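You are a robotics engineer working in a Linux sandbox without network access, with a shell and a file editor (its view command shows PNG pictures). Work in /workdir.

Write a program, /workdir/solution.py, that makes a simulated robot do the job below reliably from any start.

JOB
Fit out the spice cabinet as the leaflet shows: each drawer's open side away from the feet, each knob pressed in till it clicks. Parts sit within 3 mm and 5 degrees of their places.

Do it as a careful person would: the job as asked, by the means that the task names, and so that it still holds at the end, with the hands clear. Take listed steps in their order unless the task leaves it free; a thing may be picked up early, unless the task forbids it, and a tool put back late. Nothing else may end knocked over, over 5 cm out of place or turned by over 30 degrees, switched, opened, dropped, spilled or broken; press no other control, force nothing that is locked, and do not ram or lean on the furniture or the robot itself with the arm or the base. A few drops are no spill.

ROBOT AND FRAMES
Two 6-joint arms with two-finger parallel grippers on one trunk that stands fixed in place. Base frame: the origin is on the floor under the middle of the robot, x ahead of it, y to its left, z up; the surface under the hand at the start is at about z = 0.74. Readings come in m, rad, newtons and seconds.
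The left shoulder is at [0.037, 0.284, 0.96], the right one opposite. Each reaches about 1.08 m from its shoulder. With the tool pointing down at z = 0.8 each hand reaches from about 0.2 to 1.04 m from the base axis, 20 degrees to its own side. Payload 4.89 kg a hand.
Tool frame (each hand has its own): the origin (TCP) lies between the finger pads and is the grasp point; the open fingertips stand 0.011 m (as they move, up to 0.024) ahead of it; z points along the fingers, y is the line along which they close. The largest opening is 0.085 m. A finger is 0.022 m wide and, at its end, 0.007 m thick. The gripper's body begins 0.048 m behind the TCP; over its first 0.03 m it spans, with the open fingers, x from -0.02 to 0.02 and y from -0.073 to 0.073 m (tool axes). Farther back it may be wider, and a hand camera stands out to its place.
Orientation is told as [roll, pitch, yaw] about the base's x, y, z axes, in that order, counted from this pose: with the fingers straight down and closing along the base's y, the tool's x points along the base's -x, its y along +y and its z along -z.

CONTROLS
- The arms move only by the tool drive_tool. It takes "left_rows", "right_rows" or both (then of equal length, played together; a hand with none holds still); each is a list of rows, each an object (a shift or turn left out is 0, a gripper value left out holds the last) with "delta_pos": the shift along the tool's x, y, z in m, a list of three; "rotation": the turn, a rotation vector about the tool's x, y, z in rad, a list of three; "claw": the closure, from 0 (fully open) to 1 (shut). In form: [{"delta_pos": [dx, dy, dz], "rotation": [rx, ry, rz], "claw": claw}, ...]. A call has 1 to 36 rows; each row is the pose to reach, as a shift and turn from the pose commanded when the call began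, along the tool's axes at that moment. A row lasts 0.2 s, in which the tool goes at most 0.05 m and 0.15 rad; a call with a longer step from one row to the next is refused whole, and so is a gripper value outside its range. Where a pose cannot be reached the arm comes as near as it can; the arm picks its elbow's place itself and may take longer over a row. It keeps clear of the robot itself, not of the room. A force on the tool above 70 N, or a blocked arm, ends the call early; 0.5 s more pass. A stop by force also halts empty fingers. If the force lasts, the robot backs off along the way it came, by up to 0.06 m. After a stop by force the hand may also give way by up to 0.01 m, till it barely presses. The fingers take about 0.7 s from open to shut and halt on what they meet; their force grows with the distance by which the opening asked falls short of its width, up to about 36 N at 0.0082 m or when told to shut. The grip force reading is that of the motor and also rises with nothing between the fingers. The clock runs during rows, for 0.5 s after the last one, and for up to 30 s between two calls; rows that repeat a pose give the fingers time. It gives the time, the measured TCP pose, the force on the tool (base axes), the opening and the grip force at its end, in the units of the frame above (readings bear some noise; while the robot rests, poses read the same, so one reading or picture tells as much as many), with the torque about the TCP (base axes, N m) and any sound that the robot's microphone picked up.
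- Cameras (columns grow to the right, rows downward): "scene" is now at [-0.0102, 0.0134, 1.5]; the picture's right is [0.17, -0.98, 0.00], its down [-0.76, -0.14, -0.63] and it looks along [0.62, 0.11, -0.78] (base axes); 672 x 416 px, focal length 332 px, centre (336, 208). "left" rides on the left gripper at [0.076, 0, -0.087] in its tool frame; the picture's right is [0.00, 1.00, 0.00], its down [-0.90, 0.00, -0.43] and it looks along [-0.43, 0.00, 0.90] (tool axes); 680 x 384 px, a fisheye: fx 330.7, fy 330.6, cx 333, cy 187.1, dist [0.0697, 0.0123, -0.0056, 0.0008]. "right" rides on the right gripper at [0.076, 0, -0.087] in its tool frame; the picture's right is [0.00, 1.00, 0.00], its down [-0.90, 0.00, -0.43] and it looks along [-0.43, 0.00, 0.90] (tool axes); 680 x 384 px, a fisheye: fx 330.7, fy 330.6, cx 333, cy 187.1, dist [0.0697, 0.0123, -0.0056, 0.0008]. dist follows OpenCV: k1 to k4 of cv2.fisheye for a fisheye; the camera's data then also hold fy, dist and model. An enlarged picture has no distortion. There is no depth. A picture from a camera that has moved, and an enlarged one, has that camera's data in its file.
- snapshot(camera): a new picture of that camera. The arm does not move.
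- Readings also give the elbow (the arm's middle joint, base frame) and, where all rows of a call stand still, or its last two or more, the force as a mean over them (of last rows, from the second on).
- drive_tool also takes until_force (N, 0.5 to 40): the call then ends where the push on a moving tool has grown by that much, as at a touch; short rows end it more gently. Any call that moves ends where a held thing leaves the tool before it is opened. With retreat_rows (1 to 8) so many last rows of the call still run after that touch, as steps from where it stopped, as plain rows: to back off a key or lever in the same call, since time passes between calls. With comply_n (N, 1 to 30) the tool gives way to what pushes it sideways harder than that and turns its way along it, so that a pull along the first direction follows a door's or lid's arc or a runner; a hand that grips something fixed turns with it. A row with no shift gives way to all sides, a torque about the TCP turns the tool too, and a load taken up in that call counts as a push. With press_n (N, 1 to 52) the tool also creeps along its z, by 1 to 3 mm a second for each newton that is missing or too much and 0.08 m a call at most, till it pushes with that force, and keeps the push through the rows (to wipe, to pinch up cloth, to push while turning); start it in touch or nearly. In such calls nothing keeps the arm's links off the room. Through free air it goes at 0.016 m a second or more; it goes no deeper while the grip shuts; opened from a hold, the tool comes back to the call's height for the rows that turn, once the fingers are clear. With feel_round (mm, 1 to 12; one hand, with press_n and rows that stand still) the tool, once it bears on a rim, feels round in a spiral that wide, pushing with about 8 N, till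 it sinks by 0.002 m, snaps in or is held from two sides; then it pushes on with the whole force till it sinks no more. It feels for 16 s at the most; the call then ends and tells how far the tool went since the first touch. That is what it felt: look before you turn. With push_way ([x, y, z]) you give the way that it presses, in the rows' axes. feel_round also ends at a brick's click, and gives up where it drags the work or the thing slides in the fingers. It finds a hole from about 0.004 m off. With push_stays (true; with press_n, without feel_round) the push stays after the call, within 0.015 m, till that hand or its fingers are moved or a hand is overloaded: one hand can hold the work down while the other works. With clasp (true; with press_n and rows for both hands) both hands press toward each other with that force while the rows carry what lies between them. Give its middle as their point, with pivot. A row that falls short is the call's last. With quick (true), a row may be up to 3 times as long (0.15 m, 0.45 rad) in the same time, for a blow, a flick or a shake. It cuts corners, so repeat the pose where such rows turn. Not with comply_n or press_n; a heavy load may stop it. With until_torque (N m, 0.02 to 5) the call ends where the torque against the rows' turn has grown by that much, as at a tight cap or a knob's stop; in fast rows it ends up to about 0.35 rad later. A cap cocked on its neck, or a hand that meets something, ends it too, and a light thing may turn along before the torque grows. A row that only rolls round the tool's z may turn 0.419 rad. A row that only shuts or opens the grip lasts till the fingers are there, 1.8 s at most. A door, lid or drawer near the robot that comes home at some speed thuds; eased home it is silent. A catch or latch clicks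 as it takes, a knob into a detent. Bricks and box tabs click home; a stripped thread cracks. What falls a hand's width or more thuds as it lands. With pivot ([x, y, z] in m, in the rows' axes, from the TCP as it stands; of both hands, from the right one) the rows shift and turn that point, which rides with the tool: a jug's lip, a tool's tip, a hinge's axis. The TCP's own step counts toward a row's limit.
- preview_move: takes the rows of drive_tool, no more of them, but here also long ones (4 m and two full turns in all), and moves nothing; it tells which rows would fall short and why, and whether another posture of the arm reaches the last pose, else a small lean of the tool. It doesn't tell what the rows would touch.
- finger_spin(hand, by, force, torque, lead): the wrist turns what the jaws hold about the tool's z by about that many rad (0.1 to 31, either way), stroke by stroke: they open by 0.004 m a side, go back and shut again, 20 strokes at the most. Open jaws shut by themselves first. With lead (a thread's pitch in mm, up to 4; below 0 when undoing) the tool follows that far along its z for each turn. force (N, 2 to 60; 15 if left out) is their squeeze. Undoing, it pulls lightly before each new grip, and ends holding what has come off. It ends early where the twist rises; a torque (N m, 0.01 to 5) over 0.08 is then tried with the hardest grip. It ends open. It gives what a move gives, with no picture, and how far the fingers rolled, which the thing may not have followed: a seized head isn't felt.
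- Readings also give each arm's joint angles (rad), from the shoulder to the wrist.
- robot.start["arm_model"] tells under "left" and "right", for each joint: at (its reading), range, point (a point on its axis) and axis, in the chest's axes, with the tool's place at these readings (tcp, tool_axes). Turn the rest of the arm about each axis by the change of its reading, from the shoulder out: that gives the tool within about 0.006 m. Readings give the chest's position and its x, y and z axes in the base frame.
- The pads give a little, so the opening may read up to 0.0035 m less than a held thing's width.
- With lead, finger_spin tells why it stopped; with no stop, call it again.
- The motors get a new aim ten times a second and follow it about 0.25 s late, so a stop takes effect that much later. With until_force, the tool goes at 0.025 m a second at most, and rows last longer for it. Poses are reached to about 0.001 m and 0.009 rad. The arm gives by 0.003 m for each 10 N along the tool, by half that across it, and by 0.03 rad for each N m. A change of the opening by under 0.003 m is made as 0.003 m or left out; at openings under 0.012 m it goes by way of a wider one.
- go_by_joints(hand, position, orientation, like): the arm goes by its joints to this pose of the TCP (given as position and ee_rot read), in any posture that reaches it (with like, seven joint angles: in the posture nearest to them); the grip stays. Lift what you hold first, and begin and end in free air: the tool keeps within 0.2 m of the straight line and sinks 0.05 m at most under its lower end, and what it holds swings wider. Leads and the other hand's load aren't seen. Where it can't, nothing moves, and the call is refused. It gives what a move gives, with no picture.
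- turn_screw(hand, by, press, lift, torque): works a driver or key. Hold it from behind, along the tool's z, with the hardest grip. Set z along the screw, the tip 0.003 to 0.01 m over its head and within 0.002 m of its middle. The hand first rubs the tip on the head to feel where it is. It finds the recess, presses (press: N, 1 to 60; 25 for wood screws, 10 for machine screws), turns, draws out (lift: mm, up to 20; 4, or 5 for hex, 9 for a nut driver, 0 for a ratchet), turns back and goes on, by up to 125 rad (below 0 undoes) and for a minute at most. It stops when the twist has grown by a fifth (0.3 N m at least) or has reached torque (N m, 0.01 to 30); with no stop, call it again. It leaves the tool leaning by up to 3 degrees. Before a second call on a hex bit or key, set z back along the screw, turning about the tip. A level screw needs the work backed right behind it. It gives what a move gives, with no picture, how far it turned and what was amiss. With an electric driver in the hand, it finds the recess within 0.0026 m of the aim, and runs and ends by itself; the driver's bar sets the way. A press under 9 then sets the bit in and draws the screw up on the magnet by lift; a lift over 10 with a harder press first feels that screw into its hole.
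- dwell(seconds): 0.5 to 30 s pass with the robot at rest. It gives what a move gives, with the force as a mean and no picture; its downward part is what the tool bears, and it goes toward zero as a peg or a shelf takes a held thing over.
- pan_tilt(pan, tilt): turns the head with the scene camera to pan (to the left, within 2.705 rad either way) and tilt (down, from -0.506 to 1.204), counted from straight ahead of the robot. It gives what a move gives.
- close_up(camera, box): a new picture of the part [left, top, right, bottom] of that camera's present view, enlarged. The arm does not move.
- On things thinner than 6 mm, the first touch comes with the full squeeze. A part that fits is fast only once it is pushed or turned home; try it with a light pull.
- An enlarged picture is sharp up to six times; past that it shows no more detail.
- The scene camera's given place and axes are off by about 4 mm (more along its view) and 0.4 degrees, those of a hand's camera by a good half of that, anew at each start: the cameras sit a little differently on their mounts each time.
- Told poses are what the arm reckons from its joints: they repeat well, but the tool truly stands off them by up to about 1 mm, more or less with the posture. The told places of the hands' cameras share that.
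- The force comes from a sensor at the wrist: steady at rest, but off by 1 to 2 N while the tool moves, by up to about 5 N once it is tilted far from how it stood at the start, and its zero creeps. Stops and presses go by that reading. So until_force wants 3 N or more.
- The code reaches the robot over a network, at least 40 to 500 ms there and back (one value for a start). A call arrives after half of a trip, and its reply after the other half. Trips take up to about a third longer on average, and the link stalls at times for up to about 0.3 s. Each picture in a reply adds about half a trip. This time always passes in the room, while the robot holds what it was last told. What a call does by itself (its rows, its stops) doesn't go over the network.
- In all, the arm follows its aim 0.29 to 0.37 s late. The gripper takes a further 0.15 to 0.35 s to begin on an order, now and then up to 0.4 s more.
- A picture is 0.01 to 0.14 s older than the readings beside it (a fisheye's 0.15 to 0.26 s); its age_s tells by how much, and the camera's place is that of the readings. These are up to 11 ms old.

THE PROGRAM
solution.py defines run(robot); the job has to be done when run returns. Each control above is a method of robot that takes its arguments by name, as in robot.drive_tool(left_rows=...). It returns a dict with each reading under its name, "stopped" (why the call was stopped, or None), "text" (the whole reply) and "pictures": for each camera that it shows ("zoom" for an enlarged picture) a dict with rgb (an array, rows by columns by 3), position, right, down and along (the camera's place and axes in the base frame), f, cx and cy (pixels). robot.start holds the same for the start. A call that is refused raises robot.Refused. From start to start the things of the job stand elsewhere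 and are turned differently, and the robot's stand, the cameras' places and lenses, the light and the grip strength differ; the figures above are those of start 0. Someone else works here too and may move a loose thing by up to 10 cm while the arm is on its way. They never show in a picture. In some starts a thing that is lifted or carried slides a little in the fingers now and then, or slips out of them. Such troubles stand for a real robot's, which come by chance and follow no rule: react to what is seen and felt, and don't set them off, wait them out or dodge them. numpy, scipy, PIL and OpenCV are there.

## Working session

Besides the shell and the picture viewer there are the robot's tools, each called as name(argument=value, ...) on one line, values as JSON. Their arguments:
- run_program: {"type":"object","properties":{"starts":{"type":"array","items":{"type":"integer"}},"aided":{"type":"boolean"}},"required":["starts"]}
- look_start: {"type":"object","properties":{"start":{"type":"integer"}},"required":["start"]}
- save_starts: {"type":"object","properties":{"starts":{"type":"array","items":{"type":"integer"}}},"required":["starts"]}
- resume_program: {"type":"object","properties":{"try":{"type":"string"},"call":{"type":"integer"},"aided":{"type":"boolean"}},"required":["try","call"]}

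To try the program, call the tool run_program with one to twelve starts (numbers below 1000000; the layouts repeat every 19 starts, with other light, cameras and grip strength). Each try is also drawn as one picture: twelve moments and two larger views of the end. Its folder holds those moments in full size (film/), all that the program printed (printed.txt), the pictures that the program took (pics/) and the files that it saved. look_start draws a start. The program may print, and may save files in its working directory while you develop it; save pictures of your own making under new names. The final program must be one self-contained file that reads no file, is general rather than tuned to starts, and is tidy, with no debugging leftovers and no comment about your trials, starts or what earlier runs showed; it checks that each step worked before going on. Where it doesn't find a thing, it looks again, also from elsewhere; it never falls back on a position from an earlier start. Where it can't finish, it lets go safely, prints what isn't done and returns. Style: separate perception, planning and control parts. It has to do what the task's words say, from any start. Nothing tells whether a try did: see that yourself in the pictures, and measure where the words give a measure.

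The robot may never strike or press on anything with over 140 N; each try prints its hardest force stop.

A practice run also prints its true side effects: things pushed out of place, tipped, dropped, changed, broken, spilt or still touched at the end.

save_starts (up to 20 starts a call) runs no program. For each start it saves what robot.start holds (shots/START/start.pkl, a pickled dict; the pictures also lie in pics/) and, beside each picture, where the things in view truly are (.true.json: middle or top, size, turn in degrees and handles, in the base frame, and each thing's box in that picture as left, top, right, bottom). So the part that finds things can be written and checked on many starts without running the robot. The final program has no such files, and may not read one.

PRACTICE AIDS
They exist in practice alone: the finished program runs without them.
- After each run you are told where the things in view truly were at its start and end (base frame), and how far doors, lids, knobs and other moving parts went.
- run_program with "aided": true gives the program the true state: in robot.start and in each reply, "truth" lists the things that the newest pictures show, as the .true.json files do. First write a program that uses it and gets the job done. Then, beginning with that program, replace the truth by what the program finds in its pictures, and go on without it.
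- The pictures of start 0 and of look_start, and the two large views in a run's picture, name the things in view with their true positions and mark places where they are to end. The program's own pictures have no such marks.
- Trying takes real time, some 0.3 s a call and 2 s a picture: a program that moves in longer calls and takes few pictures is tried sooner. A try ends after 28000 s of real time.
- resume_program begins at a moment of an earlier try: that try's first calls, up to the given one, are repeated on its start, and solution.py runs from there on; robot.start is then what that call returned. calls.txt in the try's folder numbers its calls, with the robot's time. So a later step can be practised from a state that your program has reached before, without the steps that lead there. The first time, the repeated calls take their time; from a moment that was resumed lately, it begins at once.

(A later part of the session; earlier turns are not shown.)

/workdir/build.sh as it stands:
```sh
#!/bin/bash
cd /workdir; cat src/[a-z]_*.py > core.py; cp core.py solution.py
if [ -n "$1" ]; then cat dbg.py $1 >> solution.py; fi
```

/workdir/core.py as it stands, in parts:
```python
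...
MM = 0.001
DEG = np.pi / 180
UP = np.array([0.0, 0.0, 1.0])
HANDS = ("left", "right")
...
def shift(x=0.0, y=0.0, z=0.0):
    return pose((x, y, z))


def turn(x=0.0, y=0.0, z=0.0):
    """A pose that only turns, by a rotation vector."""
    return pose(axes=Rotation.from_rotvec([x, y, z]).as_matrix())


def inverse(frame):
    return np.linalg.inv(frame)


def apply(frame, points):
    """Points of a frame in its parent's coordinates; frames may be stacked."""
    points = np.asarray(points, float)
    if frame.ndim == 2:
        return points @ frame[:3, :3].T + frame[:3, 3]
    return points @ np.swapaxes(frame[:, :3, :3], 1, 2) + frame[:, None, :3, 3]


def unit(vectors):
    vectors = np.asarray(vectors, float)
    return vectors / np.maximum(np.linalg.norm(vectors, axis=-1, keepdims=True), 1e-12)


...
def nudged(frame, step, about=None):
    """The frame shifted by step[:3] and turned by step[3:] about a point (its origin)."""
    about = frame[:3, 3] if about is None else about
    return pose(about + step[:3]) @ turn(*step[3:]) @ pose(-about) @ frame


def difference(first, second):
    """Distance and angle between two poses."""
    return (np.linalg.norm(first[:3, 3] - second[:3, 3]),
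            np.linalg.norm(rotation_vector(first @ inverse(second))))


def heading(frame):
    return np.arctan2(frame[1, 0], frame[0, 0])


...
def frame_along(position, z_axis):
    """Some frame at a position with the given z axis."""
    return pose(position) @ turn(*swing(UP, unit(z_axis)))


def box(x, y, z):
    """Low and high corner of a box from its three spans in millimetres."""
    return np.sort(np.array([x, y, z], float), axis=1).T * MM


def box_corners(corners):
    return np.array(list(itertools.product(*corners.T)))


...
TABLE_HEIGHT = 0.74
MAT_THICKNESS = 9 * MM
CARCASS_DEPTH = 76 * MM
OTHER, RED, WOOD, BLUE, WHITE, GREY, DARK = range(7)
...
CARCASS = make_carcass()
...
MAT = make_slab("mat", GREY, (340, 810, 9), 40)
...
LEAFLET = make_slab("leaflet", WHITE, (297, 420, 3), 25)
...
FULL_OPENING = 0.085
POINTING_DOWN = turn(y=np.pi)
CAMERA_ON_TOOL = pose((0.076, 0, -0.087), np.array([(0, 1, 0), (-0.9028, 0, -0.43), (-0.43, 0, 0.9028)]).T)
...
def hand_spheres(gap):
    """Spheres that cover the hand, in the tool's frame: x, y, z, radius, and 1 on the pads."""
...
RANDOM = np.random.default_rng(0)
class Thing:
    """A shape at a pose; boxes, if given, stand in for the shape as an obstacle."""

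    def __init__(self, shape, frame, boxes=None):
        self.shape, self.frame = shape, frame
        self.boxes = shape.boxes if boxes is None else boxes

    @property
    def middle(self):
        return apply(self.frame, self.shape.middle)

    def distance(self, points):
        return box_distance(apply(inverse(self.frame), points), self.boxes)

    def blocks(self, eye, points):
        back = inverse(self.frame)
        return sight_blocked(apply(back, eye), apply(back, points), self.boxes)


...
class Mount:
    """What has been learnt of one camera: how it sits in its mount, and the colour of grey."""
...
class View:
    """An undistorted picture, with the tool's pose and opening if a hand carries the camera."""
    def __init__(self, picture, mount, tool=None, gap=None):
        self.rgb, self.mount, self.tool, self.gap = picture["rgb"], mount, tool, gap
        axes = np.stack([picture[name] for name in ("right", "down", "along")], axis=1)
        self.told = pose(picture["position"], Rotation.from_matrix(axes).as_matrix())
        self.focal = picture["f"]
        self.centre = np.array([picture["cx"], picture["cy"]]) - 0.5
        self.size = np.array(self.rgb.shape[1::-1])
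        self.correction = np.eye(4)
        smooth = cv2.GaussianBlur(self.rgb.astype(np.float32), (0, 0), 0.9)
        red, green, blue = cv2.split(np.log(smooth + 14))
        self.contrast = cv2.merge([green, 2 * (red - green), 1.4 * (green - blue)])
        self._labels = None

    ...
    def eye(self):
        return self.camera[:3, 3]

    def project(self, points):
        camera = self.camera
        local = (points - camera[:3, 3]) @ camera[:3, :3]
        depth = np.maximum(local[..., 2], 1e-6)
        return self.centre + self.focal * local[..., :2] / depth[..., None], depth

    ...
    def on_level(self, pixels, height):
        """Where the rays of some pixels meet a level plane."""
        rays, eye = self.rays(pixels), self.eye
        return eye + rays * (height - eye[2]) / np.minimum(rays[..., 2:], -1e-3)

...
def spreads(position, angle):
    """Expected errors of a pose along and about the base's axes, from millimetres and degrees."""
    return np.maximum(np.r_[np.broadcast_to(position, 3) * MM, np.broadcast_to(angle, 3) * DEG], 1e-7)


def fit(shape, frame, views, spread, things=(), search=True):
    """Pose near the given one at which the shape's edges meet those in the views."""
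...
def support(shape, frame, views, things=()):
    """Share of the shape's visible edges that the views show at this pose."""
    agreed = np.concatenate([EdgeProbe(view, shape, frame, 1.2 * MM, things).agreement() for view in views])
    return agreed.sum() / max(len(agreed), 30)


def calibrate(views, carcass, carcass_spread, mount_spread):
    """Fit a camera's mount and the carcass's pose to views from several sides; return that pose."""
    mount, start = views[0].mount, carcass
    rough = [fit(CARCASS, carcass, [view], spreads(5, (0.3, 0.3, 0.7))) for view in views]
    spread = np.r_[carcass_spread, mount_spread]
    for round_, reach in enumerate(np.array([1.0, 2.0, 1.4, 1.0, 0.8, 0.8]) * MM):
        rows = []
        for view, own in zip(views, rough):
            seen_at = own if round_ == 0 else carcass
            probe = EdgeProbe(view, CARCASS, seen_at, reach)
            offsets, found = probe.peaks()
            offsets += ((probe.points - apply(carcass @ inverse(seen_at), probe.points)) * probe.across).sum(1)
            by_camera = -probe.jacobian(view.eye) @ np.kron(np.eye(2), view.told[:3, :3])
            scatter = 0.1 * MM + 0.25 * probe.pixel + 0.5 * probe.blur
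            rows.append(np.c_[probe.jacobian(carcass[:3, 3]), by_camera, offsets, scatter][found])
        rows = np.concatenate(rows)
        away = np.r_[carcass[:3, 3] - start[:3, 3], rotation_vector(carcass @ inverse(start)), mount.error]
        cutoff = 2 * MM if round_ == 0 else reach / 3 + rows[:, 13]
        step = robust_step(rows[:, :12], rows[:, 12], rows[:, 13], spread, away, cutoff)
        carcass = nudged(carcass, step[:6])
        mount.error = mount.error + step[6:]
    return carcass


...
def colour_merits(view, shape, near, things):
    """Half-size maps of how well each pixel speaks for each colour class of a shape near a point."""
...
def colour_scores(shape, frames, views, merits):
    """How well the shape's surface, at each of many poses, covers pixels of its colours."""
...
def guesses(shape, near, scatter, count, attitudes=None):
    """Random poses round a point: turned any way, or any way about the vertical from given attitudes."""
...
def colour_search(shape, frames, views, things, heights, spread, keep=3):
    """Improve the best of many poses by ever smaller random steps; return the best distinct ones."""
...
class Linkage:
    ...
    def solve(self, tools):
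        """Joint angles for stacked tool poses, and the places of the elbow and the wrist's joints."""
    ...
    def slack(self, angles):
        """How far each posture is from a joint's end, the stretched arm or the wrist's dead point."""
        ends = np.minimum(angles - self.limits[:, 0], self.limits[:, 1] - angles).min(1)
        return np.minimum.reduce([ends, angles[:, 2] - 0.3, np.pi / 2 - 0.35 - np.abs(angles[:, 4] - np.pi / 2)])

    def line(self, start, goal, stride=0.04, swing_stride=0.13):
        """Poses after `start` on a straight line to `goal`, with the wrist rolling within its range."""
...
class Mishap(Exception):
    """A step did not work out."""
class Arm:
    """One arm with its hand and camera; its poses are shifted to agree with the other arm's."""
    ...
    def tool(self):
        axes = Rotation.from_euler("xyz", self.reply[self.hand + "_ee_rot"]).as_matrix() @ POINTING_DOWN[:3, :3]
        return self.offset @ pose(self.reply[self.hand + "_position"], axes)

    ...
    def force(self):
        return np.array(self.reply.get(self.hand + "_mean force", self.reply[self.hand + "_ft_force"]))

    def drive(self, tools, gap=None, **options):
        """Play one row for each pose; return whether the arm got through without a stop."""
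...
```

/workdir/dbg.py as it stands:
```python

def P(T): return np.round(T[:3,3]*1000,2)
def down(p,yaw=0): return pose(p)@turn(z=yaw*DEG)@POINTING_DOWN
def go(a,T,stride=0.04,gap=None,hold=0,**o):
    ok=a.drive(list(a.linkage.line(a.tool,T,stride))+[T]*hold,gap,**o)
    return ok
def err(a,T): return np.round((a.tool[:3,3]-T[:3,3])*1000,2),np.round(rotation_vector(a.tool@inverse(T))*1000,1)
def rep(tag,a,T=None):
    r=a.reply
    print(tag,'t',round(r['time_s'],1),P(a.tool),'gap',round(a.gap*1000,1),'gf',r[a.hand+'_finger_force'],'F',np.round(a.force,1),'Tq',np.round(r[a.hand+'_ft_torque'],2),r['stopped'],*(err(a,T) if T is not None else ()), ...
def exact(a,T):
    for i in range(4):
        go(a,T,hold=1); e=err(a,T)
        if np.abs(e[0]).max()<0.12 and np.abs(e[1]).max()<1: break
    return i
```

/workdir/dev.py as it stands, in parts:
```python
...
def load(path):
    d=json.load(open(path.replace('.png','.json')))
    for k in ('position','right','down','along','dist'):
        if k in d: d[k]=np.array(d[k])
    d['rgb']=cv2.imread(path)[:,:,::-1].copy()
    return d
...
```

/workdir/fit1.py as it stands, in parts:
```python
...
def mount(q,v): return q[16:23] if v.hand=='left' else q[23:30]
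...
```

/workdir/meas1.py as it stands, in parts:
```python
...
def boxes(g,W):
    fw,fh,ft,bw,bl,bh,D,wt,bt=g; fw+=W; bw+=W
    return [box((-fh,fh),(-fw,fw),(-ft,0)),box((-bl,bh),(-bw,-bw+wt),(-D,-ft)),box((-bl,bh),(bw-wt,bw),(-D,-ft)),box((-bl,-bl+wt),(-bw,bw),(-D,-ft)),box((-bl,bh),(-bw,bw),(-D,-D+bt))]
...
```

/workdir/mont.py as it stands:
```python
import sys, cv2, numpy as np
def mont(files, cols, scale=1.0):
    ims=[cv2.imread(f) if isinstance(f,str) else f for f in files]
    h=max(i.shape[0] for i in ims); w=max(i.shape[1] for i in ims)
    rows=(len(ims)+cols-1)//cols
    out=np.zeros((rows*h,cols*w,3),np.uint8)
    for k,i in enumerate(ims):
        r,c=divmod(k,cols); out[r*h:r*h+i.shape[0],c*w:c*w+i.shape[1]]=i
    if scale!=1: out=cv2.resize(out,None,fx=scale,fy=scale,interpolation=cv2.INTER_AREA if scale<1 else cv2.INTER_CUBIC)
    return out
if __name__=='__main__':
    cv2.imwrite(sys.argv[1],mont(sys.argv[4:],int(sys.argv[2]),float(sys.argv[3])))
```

```bash
cd /workdir && cat runs/$(ls runs | tail -1)/printed.txt
```

```text
pose [551.3  49.7 949.6] [0.0, 0.0, 1.573]
axis 0
    0   0.2   0.2   0.2   1.2   1.1   1.1   1.1   1.1   2.2   2.1   2.1   2.1
    1  -0.2  -0.2  -0.2  -0.8  -0.8  -0.7  -0.8  -0.8   0.1   0.2   0.1   0.2
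    2  -0.1  -0.1  -0.1  -0.3  -0.3  -0.3  -0.3  -0.3  -0.6  -0.5  -0.5  -0.5
    5   2.0   2.0   2.0   2.0   2.0   2.0   2.0   2.0   2.0   2.0   2.0   2.0
axis 1
    0   0.0   0.0   0.0   0.0   0.2   0.2   0.3   0.2   0.3   0.3   0.3   0.3
    1  -0.0  -0.0  -0.1  -0.0   1.2   1.1   1.1   1.1   1.1   2.0   1.9   1.9
axis 2
    1   0.0   0.0   0.1   0.2   0.2   0.2   0.4   0.4   0.4   0.4   0.4   0.2
    2   0.0   0.0   1.1   0.9   0.9   0.9   1.8   1.8   1.8   1.8   1.8   2.8
axis 3
    1   0.0   0.0   0.0   0.1   0.1   0.1   0.1   0.3   0.2   0.2   0.2   0.4
    3   0.0   0.0   9.0   9.0   9.0   9.0   9.0  17.0  17.0  17.0  17.0  26.0
    4   0.0   0.0  -3.0  -3.0  -3.0  -3.0  -3.0  -2.0  -4.0  -4.0  -4.0   3.0
axis 4
    3  -2.0  -2.0  -2.0   0.0   0.0   0.0   0.0   0.0   2.0   2.0   2.0   2.0
    4  -2.0  -2.0  -2.0   7.0   7.0   7.0   7.0   7.0  16.0  16.0  16.0  16.0
axis 5
    0   0.0   0.0   0.7   0.7   0.7   0.7   0.7   0.7   0.7   0.7   0.7   0.7
    1   0.0   0.0  -0.3  -0.3  -0.3  -0.3  -0.3  -0.3  -0.3  -0.3  -0.3  -0.3
    3   0.0   0.0  -5.2  -6.1  -6.1  -5.3  -5.3  -5.3  -5.3  -5.3  -5.5  -5.5
    4   0.0   0.0   8.2   6.1   6.1   6.4   6.4   6.4   6.4   6.4   7.6   6.6
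    5   0.0   0.0   6.8   4.8   4.8  13.8  13.8  13.8  13.8  13.8  24.8  22.8
pose [551.3  50.  950.5] [0.0, 0.499, 0.526]
axis 0
    0  -0.1  -0.1  -0.1  -0.1   0.9   1.0   1.0   1.0   1.0   1.5   2.3   2.2
    1   0.0   0.0   0.0   0.0   0.3   0.3   0.3   0.3   0.3   0.2  -0.4  -0.2
    2   0.2   0.2   0.2   0.2   0.6   0.5   0.5   0.5   0.5  -0.3   0.3   0.3
    3  -1.5  -1.5  -1.5  -1.5  -1.5  -1.5  -1.5  -1.5  -1.5  -1.5  -1.5  -1.5
    4   0.0   0.0   0.0   0.0   2.0   0.0   0.0   0.0   0.0   0.0   2.0   0.0
axis 1
    0  -0.0   0.1  -0.2  -0.2  -0.2  -0.2  -0.2  -0.4  -0.4  -0.4   0.6   0.5
    1   0.0   0.1   0.8   0.7   0.7   0.7   0.7   2.0   1.9   1.9   2.3   2.2
    2   0.0   0.0  -0.1  -0.1  -0.1  -0.1  -0.1  -0.3  -0.2  -0.2   0.5   0.5
axis 2
    0  -0.0  -0.0  -0.0  -0.5  -0.5  -0.5  -0.5  -0.5  -0.5  -0.4  -0.4  -0.4
    1   0.0   0.0   0.0   0.1   0.1   0.1   0.1   0.1   0.1   0.4   0.3   0.3
    2   0.0   0.0   0.0   0.5   0.5   0.5   0.5   0.5   0.5   1.9   2.0   2.0
axis 3
    1   0.0   0.0   0.0   0.2   0.1   0.1   0.1   0.3   0.1   0.3   0.2   0.2
    3  -0.0  -0.0  -0.0   6.6   8.6   8.6   8.6  13.0  15.0  22.0  22.0  22.0
    4  -0.0  -0.0  -0.0   4.0   4.0   4.0   4.0  -2.0  -5.0  -1.0  -1.0  -1.0
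    5  -0.0  -0.0  -0.0   4.4   4.4   4.4   4.4   0.0  -1.7   1.8   1.8   1.8
axis 4
    3  -0.0  -0.0  -0.0  -4.0  -4.0  -4.0   3.6   1.0   1.0   1.0   1.0   1.0
    4  -0.0  -0.0  -0.0   8.0   8.0   8.0  10.1  19.0  19.0  19.0  19.0  19.0
    5   0.0   0.0   0.0  -0.2  -0.2  -0.2   2.4   1.3   1.3   1.3   1.3   1.3
axis 5
    3   0.0   0.0  -4.0  -4.0  -4.0   3.1   3.1  -0.9  -0.9  -0.9  -0.9  -0.9
    4  -0.0  -0.0   0.2   0.2   0.2   3.3   3.3   3.5   3.5   3.5   3.5   3.5
    5   0.0   0.0   7.0   7.0   7.0  12.1  12.1  19.0  19.0  19.0  19.0  19.0
```

```bash
cd /workdir && cat >> dbg.py <<'EOF'
def raw(a,d=(0,0,0),r=(0,0,0),n=1,hold=0,**o):
    rows=[{'delta_pos':list(np.array(d,float)*MM*k/n),'rotation':list(np.array(r,float)*MM*k/n)} for k in range(1,n+1)]
    rows+=[rows[-1]]*hold
    a.reply=a.robot.drive_tool(**{a.hand+'_rows':rows},**o)
def rep(tag,a,T=None):
    r=a.reply
    print(tag,'t%.0f'%r['time_s'],np.round(a.tool[:3,3]*1000,1),'g%.1f'%(a.gap*1000),'F',np.round(a.force,1),'T',np.round(r[a.hand+'_ft_torque'],2),(r['stopped'] or '')[:18],*(err(a,T) if T is not None else ()),*[l for l in r['text'].split('\n') if 'click' in l or 'thud' in l or 'sound' in l or 'heard' in l])
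EOF
cat > x3.py <<'EOF'
def run(robot):
    R=Arm(robot,'right'); L=Arm(robot,'left')
    tr=robot.start['truth']
    get=lambda n:[t for t in tr if t['name']==n]
    sh=np.array(get('one-groove shelf')[0]['centre']); C=np.array([sh[0]-0.045,sh[1]+0.275,0.825])
    go(L,down((0.4,0.55,1.1)))
    off=np.array([-0.001,-0.0003,-0.0002])
    def pick(p,deep=0):
        go(R,down(p+off+[0,0,0.035+0.024+0.03],90),gap=0.03)
        go(R,down(p+off+[0,0,0.035-deep],90),0.015); R.drive([R.tool],0); rep('shut',R); z=R.tool[2,3]-0.749
        go(R,down(p+off+[0,0,0.035+0.1],90),0.02)
        return z
    h=pick(sh)
    G=C+off+[-0.028,0,h]
    go(R,down(G+[0,0,0.02],90),0.03)
    for dx,dy,yaw in ((1.2,1.2,.4),(-1.2,-1.0,-.4),(0,-1.5,0),(1.5,0,0),(0,0,.6),(-1,1.5,.3)):
        go(R,down(G+[dx*MM,dy*MM,0.003],90+yaw),hold=2); rep('over %s %s %s'%(dx,dy,yaw),R)
        go(R,down(G+[dx*MM,dy*MM,-0.0025],90+yaw),0.002,hold=2); rep('  press',R)
        for a,b in ((1.5,0),(1.5,1.2),(1.5,-1.2),(2.2,2.2),(2.2,-2.2)):
            path=[(0,b),(a/2,b),(a,b),(a/2,b),(0,b),(-a/2,b),(-a,b),(-a/2,b),(0,b),(0,0),(0,0),(0,0)]
            R.reply=robot.drive_tool(right_rows=[{'delta_pos':[v*MM,u*MM,0]} for u,v in path]); rep('  scrub %s %s'%(a,b),R)
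            if R.force[2]<-0.2 and abs(R.reply['right_ft_torque'][0])<0.15: break
    go(R,down(G+[0,0,-0.06],90),0.004,until_force=10); rep('deep',R)
    go(R,down(G+[0,0,-0.074],90),0.002,until_force=8); rep('seat',R)
    R.drive([R.tool],0.022); go(R,shift(z=0.1)@R.tool)
    h=pick(sh+[0.06,0,0])
    G=C+off+[0.028,0.008,h]
    go(R,down(G+[0,0,0.02],90),0.03); go(R,down(G+[0,0,0.002],90),hold=2)
    for s in [1.17]*12+[-1.17]*10:
        raw(R,(0,0,s),hold=2); rep('step',R)
    go(R,shift(z=0.03)@R.tool)
EOF
./build.sh x3.py
```

```text
(no output)
```

run_program(starts=[0], aided=true)

```text
start 0: the program ran to its end; ended at 169 s after 76 calls; force stops 0; side effects: sc shelf upper is still touched; picture: runs/009_start0/film.png
truly, at the start (base frame, m): three-groove shelf middle [0.685, -0.225, 0.784], turned -90.0 degrees; one-groove shelf middle [0.625, -0.225, 0.784], turned -90.0 degrees; partition middle [0.545, -0.155, 0.784], turned -90.0 degrees; partition middle [0.545, -0.225, 0.784], turned -90.0 degrees; partition middle [0.545, -0.295, 0.784], turned -90.0 degrees; small spice drawer middle [0.675, 0.418, 0.787], turned -90.0 degrees; small spice drawer middle [0.675, 0.325, 0.787], turned -90.0 degrees; small spice drawer middle [0.773, 0.214, 0.764], turned 91.0 degrees; medium spice drawer middle [0.577, 0.299, 0.787], turned 136.0 degrees; medium spice drawer middle [0.428, 0.221, 0.787], turned 95.0 degrees; long spice drawer middle [0.435, 0.386, 0.787], turned 68.0 degrees; peg knob middle [0.421, -0.117, 0.76], turned -84.0 degrees; peg knob middle [0.424, -0.004, 0.76], turned 86.0 degrees; peg knob middle [0.49, -0.246, 0.76], turned -36.0 degrees; peg knob middle [0.486, -0.111, 0.76], turned -41.0 degrees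; peg knob middle [0.545, -0.094, 0.76], turned 175.0 degrees
truly, at the end (base frame, m): three-groove shelf middle [0.607, 0.059, 0.89], turned -90.0 degrees; one-groove shelf middle [0.551, 0.051, 0.79], turned -90.0 degrees; partition middle [0.545, -0.155, 0.784], turned -90.0 degrees; partition middle [0.545, -0.225, 0.784], turned -90.0 degrees; partition middle [0.545, -0.295, 0.784], turned -90.0 degrees; small spice drawer middle [0.675, 0.418, 0.787], turned -90.0 degrees; small spice drawer middle [0.675, 0.325, 0.787], turned -90.0 degrees; small spice drawer middle [0.773, 0.215, 0.764], turned 91.0 degrees; medium spice drawer middle [0.577, 0.299, 0.787], turned 136.0 degrees; medium spice drawer middle [0.428, 0.221, 0.787], turned 95.0 degrees; long spice drawer middle [0.435, 0.386, 0.787], turned 68.0 degrees; peg knob middle [0.421, -0.117, 0.76], turned -84.0 degrees; peg knob middle [0.424, -0.004, 0.76], turned 86.0 degrees; peg knob middle [0.49, -0.245, 0.76], turned -36.0 degrees; peg knob middle [0.486, -0.11, 0.76], turned -41.0 degrees; peg knob middle [0.545, -0.094, 0.76], turned 175.0 degrees
.3] g10.1 F [ 0.3 -0.6 -1.6] T [0.09 0.03 0.01] 
  press t99 [549.8  51.4 895.1] g10.1 F [-0.5 -1.   3.4] T [0.27 0.11 0.13] 
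  scrub 1.5 0 t102 [550.1  51.8 894.9] g10.1 F [-0.5 -1.1  3.8] T [0.28 0.07 0.06] 
  scrub 1.5 1.2 t105 [550.1  51.8 894.9] g10.1 F [-0.5 -0.6  3.8] T [0.25 0.07 0.01] 
  scrub 1.5 -1.2 t108 [549.6  51.4 893.9] g10.1 F [1.1 0.9 1.5] T [0.32 0.01 0.03] 
  scrub 2.2 2.2 t112 [550.1  51.  893.1] g10.1 F [ 0.9 -0.4  0.1] T [ 0.07 -0.06 -0.08] 
  scrub 2.2 -2.2 t115 [550.2  51.  893.2] g10.1 F [ 0.8 -0.3 -0.2] T [ 0.12  0.   -0.05] 
deep t119 [550.7  51.5 835.7] g10.1 F [0.8 3.5 0.7] T [-0.08  0.05 -0.05] 
seat t121 [550.7  50.7 825.2] g10.1 F [-0.5  3.3  0.3] T [ 0.    0.04 -0.03] stopped in row 8 (
shut t130 [ 684.  -225.2  819. ] g10.1 F [-0.2  0.1  0.3] T [-0.06  0.04  0.03] 
step t138 [606.6  58.  895.8] g10.1 F [-0.  -0.3 -0.7] T [0.06 0.01 0.01] 
step t139 [606.9  57.6 895.3] g10.1 F [-0.4  0.2  0.2] T [ 0.17  0.02 -0.01] 
step t140 [607.1  57.  894.9] g10.1 F [-0.6 -1.4  3.2] T [0.28 0.   0.04] 
step t142 [607.5  57.3 894. ] g10.1 F [-0.6 -2.   3.9] T [0.3  0.   0.04] 
step t143 [607.5  56.9 892.6] g10.1 F [-0.8 -2.   4.1] T [0.29 0.04 0.05] 
step t145 [607.3  57.  891.4] g10.1 F [-0.4 -2.1  4. ] T [0.32 0.   0.04] 
step t146 [607.5  56.6 890.1] g10.1 F [-0.8 -2.3  4.1] T [ 0.36 -0.01  0.06] 
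step t148 [607.5  56.7 889.9] g10.1 F [-0.8 -1.9  3.8] T [ 0.36 -0.01  0.04] 
step t149 [607.   56.9 888. ] g10.1 F [-0.2 -2.4  4. ] T [ 0.28 -0.03 -0.02] 
step t150 [607.6  56.5 886.6] g10.1 F [-0.4 -1.9  4. ] T [0.27 0.01 0.03] 
step t152 [607.7  57.1 885.4] g10.1 F [-0.5 -2.6  4.3] T [0.3  0.01 0.03] 
step t153 [607.5  57.1 884.5] g10.1 F [-0.1 -1.9  3.8] T [ 0.25 -0.03  0.02] 
step t155 [607.5  57.2 884.5] g10.1 F [-0.3 -1.8  3.1] T [ 0.24 -0.03  0.01] 
step t156 [606.7  57.2 885.1] g10.1 F [ 0.  -0.1 -0.7] T [ 0.02 -0.03  0.  ] 
step t158 [606.5  57.2 885.8] g10.1 F [-0.1 -0.  -1.2] T [ 0.   -0.01  0.01] 
step t159 [606.6  57.3 887.4] g10.1 F [-0.1  0.2 -1.4] T [-0.03  0.    0.01] 
step t161 [606.7  57.2 888.4] g10.1 F [-0.3  0.  -1.1] T [ 0.   -0.04  0.  ] 
step t162 [606.8  57.1 889.6] g10.1 F [-0.2 -0.1 -1.2] T [ 0.01 -0.05  0.  ] 
step t164 [606.8  57.2 890.8] g10.1 F [-0.2 -0.1 -1.2] T [ 0.05 -0.03  0.  ] 
step t165 [606.7  57.2 892.1] g10.1 F [-0.2 -0.2 -1.2] T [0.03 0.   0.  ] 
step t166 [606.8  57.2 892.8] g10.1 F [-0.1 -0.1 -1.2] T [0.01 0.   0.  ] 
step t168 [606.7  57.1 894.6] g10.1 F [-0.3 -0.  -1.2] T [ 0.04 -0.05 -0.01]
```

```bash
cd /workdir && head -36 runs/$(ls runs | tail -1)/printed.txt
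```

```text
shut t10 [ 624.1 -225.   819.4] g10.1 F [ 0.1 -0.   0.1] T [-0.01  0.    0.03] 
over 1.2 1.2 0.4 t16 [551.8  50.8 898.5] g10.1 F [ 0.2  0.  -0.9] T [0.03 0.03 0.01] 
  press t18 [552.4  50.6 894.8] g10.1 F [-0.7 -1.8  3.8] T [-0.1   0.04  0.04] 
  scrub 1.5 0 t21 [552.9  50.7 894.8] g10.1 F [-1.8 -4.1  4.6] T [-0.08  0.03  0.14] 
  scrub 1.5 1.2 t24 [552.2  50.8 892.9] g10.1 F [-0.5 -1.3  1.7] T [-0.25 -0.05  0.12] 
  scrub 1.5 -1.2 t27 [552.   51.5 892.8] g10.1 F [-1.3 -0.7 -0.3] T [-0.18  0.14  0.03] 
  scrub 2.2 2.2 t31 [551.9  50.5 892.5] g10.1 F [-2.1 -1.   0.2] T [-0.14  0.18  0.04] 
  scrub 2.2 -2.2 t34 [552.1  51.  893. ] g10.1 F [0.1 0.5 0.4] T [-0.09  0.07  0.03] 
over -1.2 -1.0 -0.4 t35 [549.7  48.8 897.7] g10.1 F [ 0.1  0.  -1.2] T [0.02 0.04 0.  ] 
  press t37 [550.5  48.8 895.4] g10.1 F [-0.8 -1.7  4.4] T [0.24 0.09 0.06] 
  scrub 1.5 0 t40 [550.5  48.9 893.9] g10.1 F [1.4 0.9 2.1] T [-0.15 -0.12  0.01] 
  scrub 1.5 1.2 t44 [550.6  48.2 893.3] g10.1 F [ 0.1 -0.7 -0.1] T [-0.1  -0.07 -0.02] 
  scrub 1.5 -1.2 t47 [550.   48.9 893.5] g10.1 F [0.7 0.6 0.3] T [ 0.   -0.02 -0.05] 
  scrub 2.2 2.2 t50 [550.1  47.8 893.3] g10.1 F [-0.2 -3.3 -0.2] T [-0.07  0.01  0.03] 
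  scrub 2.2 -2.2 t53 [550.4  48.6 892.9] g10.1 F [ 0.2 -0.4  0.2] T [-0.07 -0.02  0.03] 
over 0 -1.5 0 t55 [550.2  48.3 897.9] g10.1 F [-0.2 -0.2 -1.2] T [ 0.04 -0.01  0.  ] 
  press t57 [551.2  48.5 893.4] g10.1 F [-0.5  0.4  1. ] T [-0.19  0.01 -0.04] 
  scrub 1.5 0 t60 [551.7  48.3 893.2] g10.1 F [-0.1 -0.1 -0.5] T [-0.01 -0.05  0.02] 
over 1.5 0 0 t61 [552.5  49.4 897.9] g10.1 F [-0.  -0.4 -1.2] T [ 0.09 -0.02  0.02] 
  press t63 [552.1  49.7 893.1] g10.1 F [-0.8  0.  -0. ] T [-0.06  0.02  0.04] 
  scrub 1.5 0 t66 [552.2  49.8 893. ] g10.1 F [-1.4 -0.2 -0.1] T [-0.08  0.17  0.  ] 
  scrub 1.5 1.2 t70 [552.5  49.4 893. ] g10.1 F [-0.1 -2.4 -0. ] T [-0.05 -0.01 -0.01] 
  scrub 1.5 -1.2 t73 [552.6  49.4 892.9] g10.1 F [-0.3 -2.  -0.4] T [-0.17 -0.02  0.  ] 
  scrub 2.2 2.2 t76 [552.5  49.4 892.9] g10.1 F [ 0.3 -0.8 -0.6] T [-0.05 -0.05 -0.01] 
over 0 0 0.6 t77 [551.2  50.3 897.6] g10.1 F [ 0.2 -0.3 -1.5] T [ 0.04 -0.01  0.01] 
  press t79 [550.9  49.4 895.3] g10.1 F [-0.1 -1.   4.1] T [0.24 0.07 0.01] 
  scrub 1.5 0 t82 [551.   49.7 895.3] g10.1 F [-1.  -1.2  4.3] T [0.17 0.06 0.06] 
  scrub 1.5 1.2 t86 [551.2  49.  893.4] g10.1 F [ 0.  -1.6  0.6] T [-0.22 -0.06  0.02] 
  scrub 1.5 -1.2 t89 [551.1  49.3 893.3] g10.1 F [ 0.3 -1.4  0.3] T [-0.11  0.01  0.03] 
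  scrub 2.2 2.2 t92 [550.3  49.5 893.4] g10.1 F [ 0.2 -1.6  0. ] T [-0.11  0.06  0.05] 
  scrub 2.2 -2.2 t96 [551.1  49.3 893.7] g10.1 F [0.2 0.1 0.7] T [-0.05  0.06 -0.02] 
over -1 1.5 0.3 t97 [549.8  51.3 897.3] g10.1 F [ 0.3 -0.6 -1.6] T [0.09 0.03 0.01] 
  press t99 [549.8  51.4 895.1] g10.1 F [-0.5 -1.   3.4] T [0.27 0.11 0.13] 
  scrub 1.5 0 t102 [550.1  51.8 894.9] g10.1 F [-0.5 -1.1  3.8] T [0.28 0.07 0.06] 
  scrub 1.5 1.2 t105 [550.1  51.8 894.9] g10.1 F [-0.5 -0.6  3.8] T [0.25 0.07 0.01] 
  scrub 1.5 -1.2 t108 [549.6  51.4 893.9] g10.1 F [1.1 0.9 1.5] T [0.32 0.01 0.03] 
```

```bash
cd /workdir && cat > src/f_planning.py <<'EOF'


# ---- Keeping clear --------------------------------------------------------------------

FAR = 0.04
MARGIN = 1.5 * MM
STEEPEST = 62 * DEG


def room_left(centres, radii, things):
    """Least distance of each set of spheres from the things; the ground may come three times as near."""
    radii = np.broadcast_to(radii, centres.shape[:2])
    least = np.minimum(FAR, 3 * (centres[..., 2] - radii - TABLE_HEIGHT))
    for thing in things:
        corners = apply(thing.frame, box_corners(np.array([thing.boxes.min((0, 1)), thing.boxes.max((0, 1))])))
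        near = centres[..., 2] - radii < corners[:, 2].max() + FAR
        for axis in (1, 0):
            near &= np.abs(centres[..., axis] - corners[:, axis].mean()) - radii < np.ptp(corners[:, axis]) / 2 + FAR
        distance = (thing.distance(centres[near]) - radii[near]) * (3 if thing.shape is MAT else 1)
        least[near] = np.minimum(least[near], distance)
    return least.min(1)


def clearance(linkage, tools, gap, things, load=None):
    """How far the hand, the arm and a load (a thing in the tool's frame) keep from the things."""
    angles, joints = linkage.solve(tools)
    spheres = hand_spheres(gap)
    between = np.array([(0.4, 0.6, 0, 0), (0.2, 0.8, 0, 0), (0, 1, 0, 0), (0, 0.5, 0.5, 0), (0, 0, 1, 0), (0, 0, 0, 1)])
    points, radii = spheres[:, :3], spheres[:, 3] + 2 * MM * (1 - spheres[:, 4])
    if load is not None:
        surface = apply(load.frame, np.r_[load.shape.corners, load.shape.points[::3]])
        points, radii = np.r_[points, surface], np.r_[radii, np.zeros(len(surface))]
    least = room_left(np.concatenate([apply(tools, points), between @ joints], axis=1),
                      np.r_[radii, np.full(len(between), 0.072)], things)
    return np.where(linkage.slack(angles) > 0.04, least, -1.0)


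def awkwardness(linkage, tools):
    """A cost that grows as a posture nears the arm's limits."""
    return np.maximum(0, 0.35 - linkage.slack(linkage.solve(tools)[0])) * 4


def plan_route(linkage, start, goal, gap, things, load=None):
    """Poses along the lowest clear way from start to goal, or None."""
    ends = clearance(linkage, np.array([start, goal]), gap, things, load)
    best, best_shortfall = None, 4 * MM
    top = max(start[2, 3], goal[2, 3])
    for rise, retreat in ((None, 0), (0, 0), (0.025, 0), (0.05, 0), (0.08, 0), (0.12, 0), (0.05, 0.08), (0.17, 0),
                          (0.12, 0.12), (0.25, 0.05), (0.05, 0.2)):
        stops = [start, goal]
        if rise is not None:
            stops[1:1] = [shift(-retreat * (end[0, 3] > 0.3 + retreat), 0, top + rise - end[2, 3]) @ end for end in stops]
        legs = [(first, last) for first, last in zip(stops, stops[1:]) if max(difference(first, last)) > 1e-6]
        if not legs:
            return [goal]
        dense = np.concatenate([linkage.line(first, last, 0.01, 0.06) for first, last in legs])
        away = [np.linalg.norm(dense[:, :3, 3] - end[:3, 3], axis=1) for end in (start, goal)]
        wanted = np.minimum(0.016, np.minimum(ends[0] + 0.3 * away[0], max(ends[1], 0) + 0.3 * away[1]) - MM)
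        shortfall = (wanted - clearance(linkage, dense, gap, things, load)).max()
        if shortfall < best_shortfall:
            best, best_shortfall = legs, shortfall
        if shortfall <= 0:
            break
    if best is None:
        return None
    stride = 0.045 if load is None else 0.03
    return [tool for first, last in best for tool in (*linkage.line(first, last, stride), last)]


def plan_look(linkage, start, target, distance, things, toward=UP, spin=None):
    """Tool pose that aims the hand's camera at a point from about the given direction, or None."""
    tools, costs = [], []
    for lean, bearing in [(0, 0)] + list(itertools.product((0.25, 0.5), np.arange(0, 2 * np.pi, np.pi / 3))):
        for farther, angle in itertools.product((0, 0.05), np.arange(-np.pi, np.pi, np.pi / 12)):
            camera = (frame_along(target, toward) @ turn(lean * np.cos(bearing), lean * np.sin(bearing))
                      @ shift(z=distance + farther) @ turn(z=angle + np.pi / 2) @ POINTING_DOWN)
            tools.append(camera @ inverse(CAMERA_ON_TOOL))
            costs.append(8 * lean + 20 * farther + (0 if spin is None else 3 * abs(np.angle(np.exp(1j * (angle - spin))))))
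    tools = np.array(tools)
    turning = Rotation.from_matrix(tools[:, :3, :3] @ start[:3, :3].T).magnitude()
    costs = costs + 0.4 * turning + awkwardness(linkage, tools) - 2 * -tools[:, 2, 2]
    usable = (clearance(linkage, tools, FULL_OPENING, things) > 0.02) & (-tools[:, 2, 2] > np.cos(STEEPEST))
    return tools[usable][np.argmin(costs[usable])] if usable.any() else None
EOF
python3 - <<'EOF'
p='/workdir/src/c_perception.py'; s=open(p).read()
s=s.replace('''    @property
    def camera(self):
        axes = self.told[:3, :3]
        step = np.r_[axes @ self.mount.error[:3], axes @ self.mount.error[3:]]
        return self.correction @ nudged(self.told, step)
''','''    @property
    def camera(self):
        return self.correction @ nudged(self.told, self.mount_axes @ self.mount.error)
''')
s=s.replace('''        self.correction = np.eye(4)
        smooth''','''        self.mount_axes = np.kron(np.eye(2), (self.told if tool is None else tool)[:3, :3])
        self.correction = np.eye(4)
        smooth''')
s=s.replace("@ np.kron(np.eye(2), view.told[:3, :3])","@ view.mount_axes")
open(p,'w').write(s)
EOF
./build.sh; python3 - <<'EOF'
import sys; sys.path.insert(0,'/workdir')
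from core import *
import pickle,time,json
PAL=np.array([(0,0,0),(0,0,200),(0,160,220),(255,80,0),(255,255,255),(120,120,120),(60,0,60)],np.uint8)
from mont import mont
ims=[]
for i in (0,3,7,9,12,16):
    s=pickle.load(open(f'shots/{i}/start.pkl','rb'))
    v=View(s['pictures']['scene'],Mount())
    ims+= [v.rgb[40:340,100:580,::-1],PAL[v.labels][40:340,100:580]]
    print(i,s['head pan, tilt'],s['pictures']['scene']['f'],s['left_position'],s['right_position'])
cv2.imwrite('tmp/m.png',mont(ims,4,0.75))
EOF
```

```text
0 [0.175, 0.888] 332.4 [0.5211, 0.2057, 1.1109] [0.6369, -0.3078, 1.1206]
3 [0.084, 0.857] 309.8 [0.6298, 0.1763, 1.0621] [0.6837, -0.3524, 1.062]
7 [0.04, 0.853] 345.4 [0.5272, 0.1898, 1.0307] [0.6366, -0.3226, 1.1179]
9 [0.258, 0.988] 297.4 [0.6099, 0.4451, 1.0217] [0.5417, -0.1446, 1.0461]
12 [0.003, 0.862] 332.3 [0.5111, 0.2305, 1.0818] [0.5722, -0.3184, 1.0359]
16 [-0.19, 0.981] 250.9 [0.5503, 0.1069, 1.0719] [0.5089, -0.39, 1.0652]
```

View /workdir/tmp/m.png

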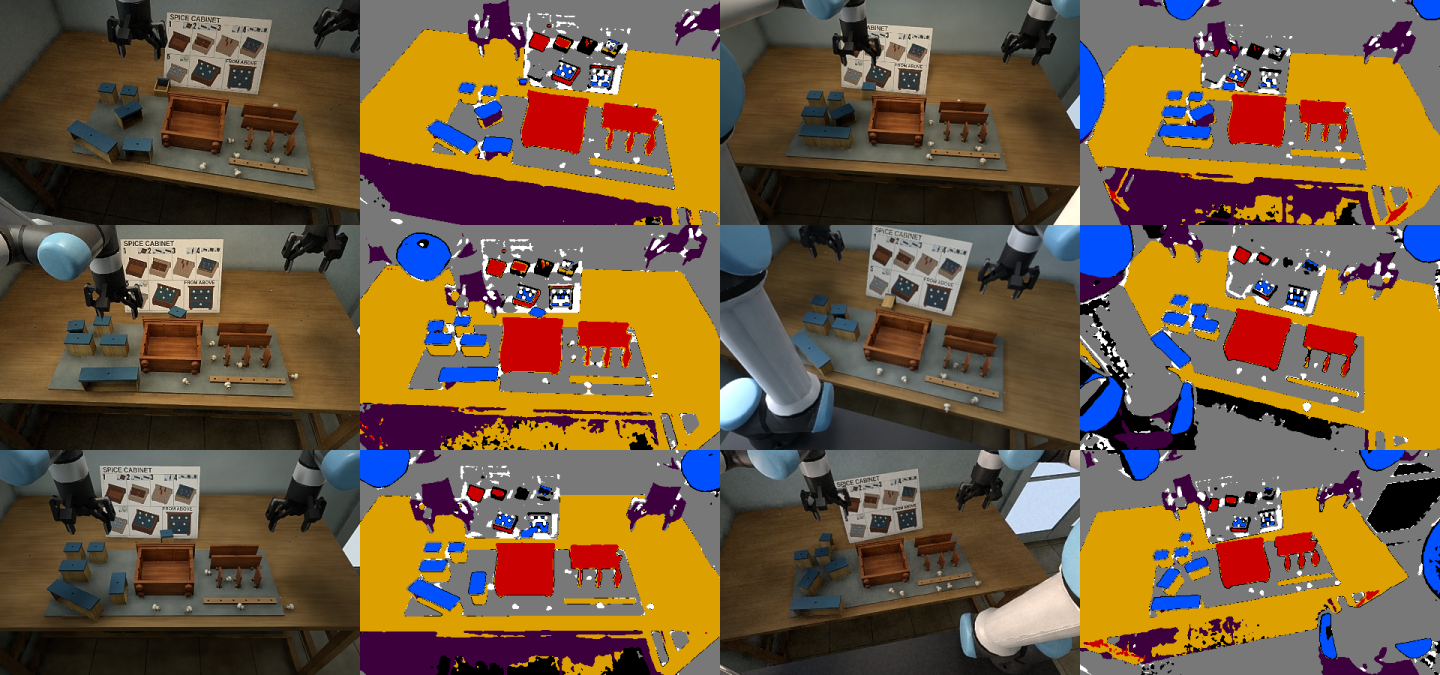

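```bash
cd /workdir && cat > src/d_scene.py <<'EOF'


# ---- Finding the fixed things ---------------------------------------------------------

MAT_LEVEL = TABLE_HEIGHT + MAT_THICKNESS


def blobs(mask, least_area):
    """Pixel lists of a mask's connected parts, the largest first."""
    count, index, stats, _ = cv2.connectedComponentsWithStats(mask.astype(np.uint8))
    order = [part for part in 1 + np.argsort(-stats[1:count, cv2.CC_STAT_AREA])
             if stats[part, cv2.CC_STAT_AREA] >= least_area]
    return [np.argwhere(index == part)[:, ::-1] for part in order]


def find_carcass(view):
    """The carcass's pose, from the large red patches of a picture of the table, or None."""
    found = []
    for pixels in blobs(view.labels == RED, 1000)[:3]:
        near = view.on_level(pixels.mean(0), MAT_LEVEL + CARCASS_DEPTH / 2)
        frames = guesses(CARCASS, near, (0.02, 0.02, 0), 300, [np.eye(4)])
        rough = colour_search(CARCASS, frames, [view], [], (MAT_LEVEL, MAT_LEVEL), spreads((12, 12, 0), (0, 0, 10)))[0][0]
        merits = [colour_merits(view, CARCASS, near, [])]
        for spin in CARCASS.spins:
            frame = fit(CARCASS, rough @ spin, [view], spreads((8, 8, 1), (0.3, 0.3, 3)))
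            found.append((support(CARCASS, frame, [view]), colour_scores(CARCASS, frame[None], [view], merits)[0], frame))
        agreed, _, frame = max(found, key=lambda entry: entry[0] * entry[1])
        if agreed > 0.55:
            return frame
    return None


def find_slab(shape, view, frames):
    """The best of many poses for a board that is wood on a plain ground, or plain on wood; or None."""
    wood = cv2.blur((view.labels == WOOD).astype(np.float32), (5, 5)) * (1 if shape.colour == WOOD else -1)
    edges = shape.edges[::max(1, len(shape.edges) // 50)]
    reach = min(10 * MM, 0.3 * np.ptp(shape.corners[:, 0])) * unit((edges[:, 6:9] + edges[:, 9:12]) * [1, 1, 0])

    def scores(trials):
        total = 0
        for side in (-1, 1):
            pixels = view.project(apply(trials, edges[:, :3] + side * reach))[0]
            column, row = np.moveaxis(np.clip(pixels, 0, view.size - 1).astype(int), -1, 0)
            total = total - side * wood[row, column].mean(1)
        return total

    for scale in (1, 0.6, 0.3, 0.15):
        frames = frames[np.argsort(-scores(frames))[:60]]
        steps = RANDOM.normal(size=(1200, 6)) * spreads((12, 20, 0), (0, 0, 3)) * scale
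        frames = np.r_[frames, [nudged(frame, step) for frame, step in zip(itertools.cycle(frames), steps)]]
    merit = scores(frames)
    return frames[merit.argmax()] if merit.max() > 0.2 else None
EOF
python3 - <<'EOF'
p='/workdir/src/g_control.py'; s=open(p).read()
s+='''
    def travel(self, goal, things, load=None, gap=None):
        """Go to a pose by a clear way."""
        route = plan_route(self.linkage, self.tool, goal, max(self.gap, gap or 0), things, load)
        if route is None:
            raise Mishap(f"the {self.hand} arm has no clear way")
        if not self.drive(route, gap):
            raise Mishap(f"the {self.hand} arm was stopped: {self.reply['stopped']}")
        far, wide = difference(self.tool, goal)
        if far > 6 * MM or wide > 3 * DEG:
            raise Mishap(f"the {self.hand} arm fell short")

    def picture(self, target, width):
        """An enlarged picture that shows a field of the given width round a point."""
        lens = self.robot.start["pictures"][self.hand]
        local = apply(inverse(self.tool @ CAMERA_ON_TOOL), target)
        aside = np.arctan2(np.hypot(*local[:2]), local[2])
        centre = (lens["cx"], lens["cy"]) + unit(local[:2]) * lens["f"] * aside * (1 + lens["dist"][0] * aside ** 2)
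        half = np.clip(lens["f"] * np.arctan(width / 2 / np.linalg.norm(local)), 45, 185)
        size = np.array(lens["rgb"].shape[1::-1])
        centre = np.clip(centre, half, size - half)
        reply = self.robot.close_up(camera=self.hand, box=[int(round(v)) for v in (*centre - half, *centre + half)])
        view = View(reply["pictures"]["zoom"], self.mount, inverse(self.offset) @ self.tool, self.gap)
        view.correction = self.offset
        return view

    def look(self, target, distance, width, things, toward=UP, spin=None):
        """Go where the camera sees a point from a distance, and take a picture."""
        goal = plan_look(self.linkage, self.tool, target, distance, things, toward, spin)
        if goal is None:
            raise Mishap(f"the {self.hand} camera can't get there")
        self.travel(goal, things, gap=FULL_OPENING)
        return self.picture(target, width)

    @property
    def rest(self):
        return shift(0.36, 0.58 * self.linkage.mirror[1, 1], 1.12) @ POINTING_DOWN


class Head:
    """The scene camera."""

    def __init__(self, robot):
        self.robot, self.mount = robot, Mount()
        self.view = View(robot.start["pictures"]["scene"], self.mount)

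    def face(self, target):
        sight = target - self.view.eye
        self.robot.pan_tilt(pan=float(np.arctan2(sight[1], sight[0])),
                            tilt=float(min(1.2, np.arctan2(-sight[2], np.hypot(*sight[:2])))))
        self.view = View(self.robot.snapshot(camera="scene")["pictures"]["scene"], self.mount)
        return self.view

    def picture(self, target, width):
        """An enlarged picture that shows a field of the given width round a point."""
        centre, depth = self.view.project(target)
        half = self.view.size / 2 * np.clip(self.view.focal * width / depth / self.view.size[0], 1 / 6, 1)
        centre = np.clip(centre, half, self.view.size - half)
        reply = self.robot.close_up(camera="scene", box=[int(round(v)) for v in (*centre - half, *centre + half)])
        return View(reply["pictures"]["zoom"], self.mount)
'''
open(p,'w').write(s)
EOF
./build.sh; cat > t_car.py <<'EOF'
from core import *
import pickle,time,json
for i in range(19):
    s=pickle.load(open(f'shots/{i}/start.pkl','rb'))
    tr=json.load(open(f'shots/{i}/pics/000_scene.true.json'))['things']
    sh=np.array([t for t in tr if t['name']=='one-groove shelf'][0]['centre']); C0=np.array([sh[0]-0.045,sh[1]+0.275,0.825])
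    v=View(s['pictures']['scene'],Mount()); t=time.time()
    C=find_carcass(v)
    print(i,None if C is None else (np.round((C[:3,3]-C0)*1000,1),round(heading(C)/DEG,1),round(support(CARCASS,C,[v]),2)),round(time.time()-t,1))
EOF
python3 t_car.py
```

```text
0 (array([ 3.8,  3.1, -1.1]), np.float64(0.1), np.float64(0.89)) 0.7
1 (array([-3.5,  3.9, -0.2]), np.float64(0.1), np.float64(0.81)) 0.7
2 (array([ 5.6, -4.9,  0.9]), np.float64(-0.5), np.float64(0.92)) 0.7
3 (array([2.9, 8.6, 0.3]), np.float64(0.6), np.float64(0.94)) 0.7
4 (array([ 6.6, -4.8,  0.5]), np.float64(0.3), np.float64(0.91)) 0.7
5 (array([ 2.1,  0. , -0.2]), np.float64(0.1), np.float64(0.88)) 0.8
6 (array([-5.4,  0.7, -0.3]), np.float64(0.1), np.float64(0.9)) 0.8
7 (array([ 5.5, -0.9, -0.8]), np.float64(0.0), np.float64(0.9)) 0.9
8 (array([ 2.3, -0.8, -0.2]), np.float64(-0.0), np.float64(0.92)) 0.9
9 (array([ 1.6, -2.1, -0.8]), np.float64(-0.1), np.float64(0.88)) 0.7
10 (array([ 2.9, -2.6,  1.1]), np.float64(0.1), np.float64(0.94)) 0.6
11 (array([ 3.6, -4.3,  0.8]), np.float64(-0.1), np.float64(0.85)) 0.6
12 (array([-0.1, -2.4,  0.6]), np.float64(0.2), np.float64(0.94)) 0.6
13 (array([ 6.4, -1.2,  1.3]), np.float64(-0.1), np.float64(0.97)) 0.7
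14 (array([-11.7,  -0.2,  -0.7]), np.float64(-0.2), np.float64(0.86)) 0.6
15 (array([-11.7,  -3.2,  -1. ]), np.float64(-0.0), np.float64(0.93)) 0.7
16 (array([-2.1, -2.6,  0.2]), np.float64(-0.0), np.float64(0.9)) 0.7
17 (array([ 8.3, -4.2,  0.4]), np.float64(-0.2), np.float64(0.88)) 0.7
18 (array([-7.9,  0.2, -1.6]), np.float64(0.3), np.float64(0.92)) 0.7
```

```bash
cd /workdir && cat > x4.py <<'EOF'
import pickle
def run(robot):
    arms={h:Arm(robot,h) for h in HANDS}; head=Head(robot); log=[]; truth=list(robot.start['truth'])
    orig=robot.close_up
    class Rec:
        def __getattr__(s,n): return getattr(robot,n)
        def close_up(s,**k):
            r=orig(**k); s.last=r['pictures']['zoom']
            for t in r.get('truth',[]):
                if not any(u['name']==t['name'] and np.abs(np.subtract(u['centre'],t['centre'])).max()<0.005 for u in truth): truth.append(t)
            return r
    rec=Rec()
    for a in list(arms.values())+[head]: a.robot=rec
    def keep(tag,h,v): log.append(dict(tag=tag,hand=h,pic=rec.last,tool=v.tool,gap=v.gap))
    for a in arms.values():
        a.drive(list(a.linkage.line(a.tool,shift(z=max(0,1.1-a.tool[2,3]))@a.tool))); a.travel(a.rest,[])
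    head.face(np.array([0.6,0.03,0.78]))
    v=head.picture(np.array([0.6,0.03,0.78]),1.4); keep('table','scene',v)
    C=find_carcass(v); print(P(C))
    v=head.picture(C[:3,3]+[0.05,0,0],1.05); keep('mat','scene',v)
    v=head.picture(C[:3,3],0.4); keep('carcass','scene',v)
    v=head.picture(C[:3,3]+[0.28,-0.04,0.03],0.7); keep('leaflet','scene',v)
    leaf=Thing(LEAFLET,shift(C[0,3]+0.24,C[1,3]-0.04,0.74)@turn(y=-68*DEG)@shift(0.1485))
    things=[Thing(CARCASS,C),leaf,Thing(MAT,shift(0.6,0,0.83),np.array([box((-400,400),(-600,600),(-100,0))]))]
    for h,a in arms.items():
        side=1 if h=='left' else -1
        def over(x,y):
            keep('over',h,a.look(apply(C,[x,y*side,-0.076]),0.42,0.5,things))
        over(-0.13,0.32); over(0.11,0.32)
        for spin,lean,bear,d in ((-90,0.45,90,0.3),(0,0.45,180,0.34),(90,0.45,-90,0.3),(160,0,0,0.24)):
            tw=apply(turn(z=bear*side*DEG)@turn(y=lean),UP)
            keep('cal',h,a.look(C[:3,3],d,0.33,things,tw,spin*side*DEG*-1)); print(h,spin,P(a.tool),a.reply[h+'_ee_rot'],a.reply['time_s'])
        over(0.15*side,0)
        a.travel(a.rest,things)
    pickle.dump(dict(log=log,truth=truth,start={k:v for k,v in robot.start.items() if k!='pictures'}),open('log.pkl','wb'))
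EOF
./build.sh x4.py
```

```text
(no output)
```

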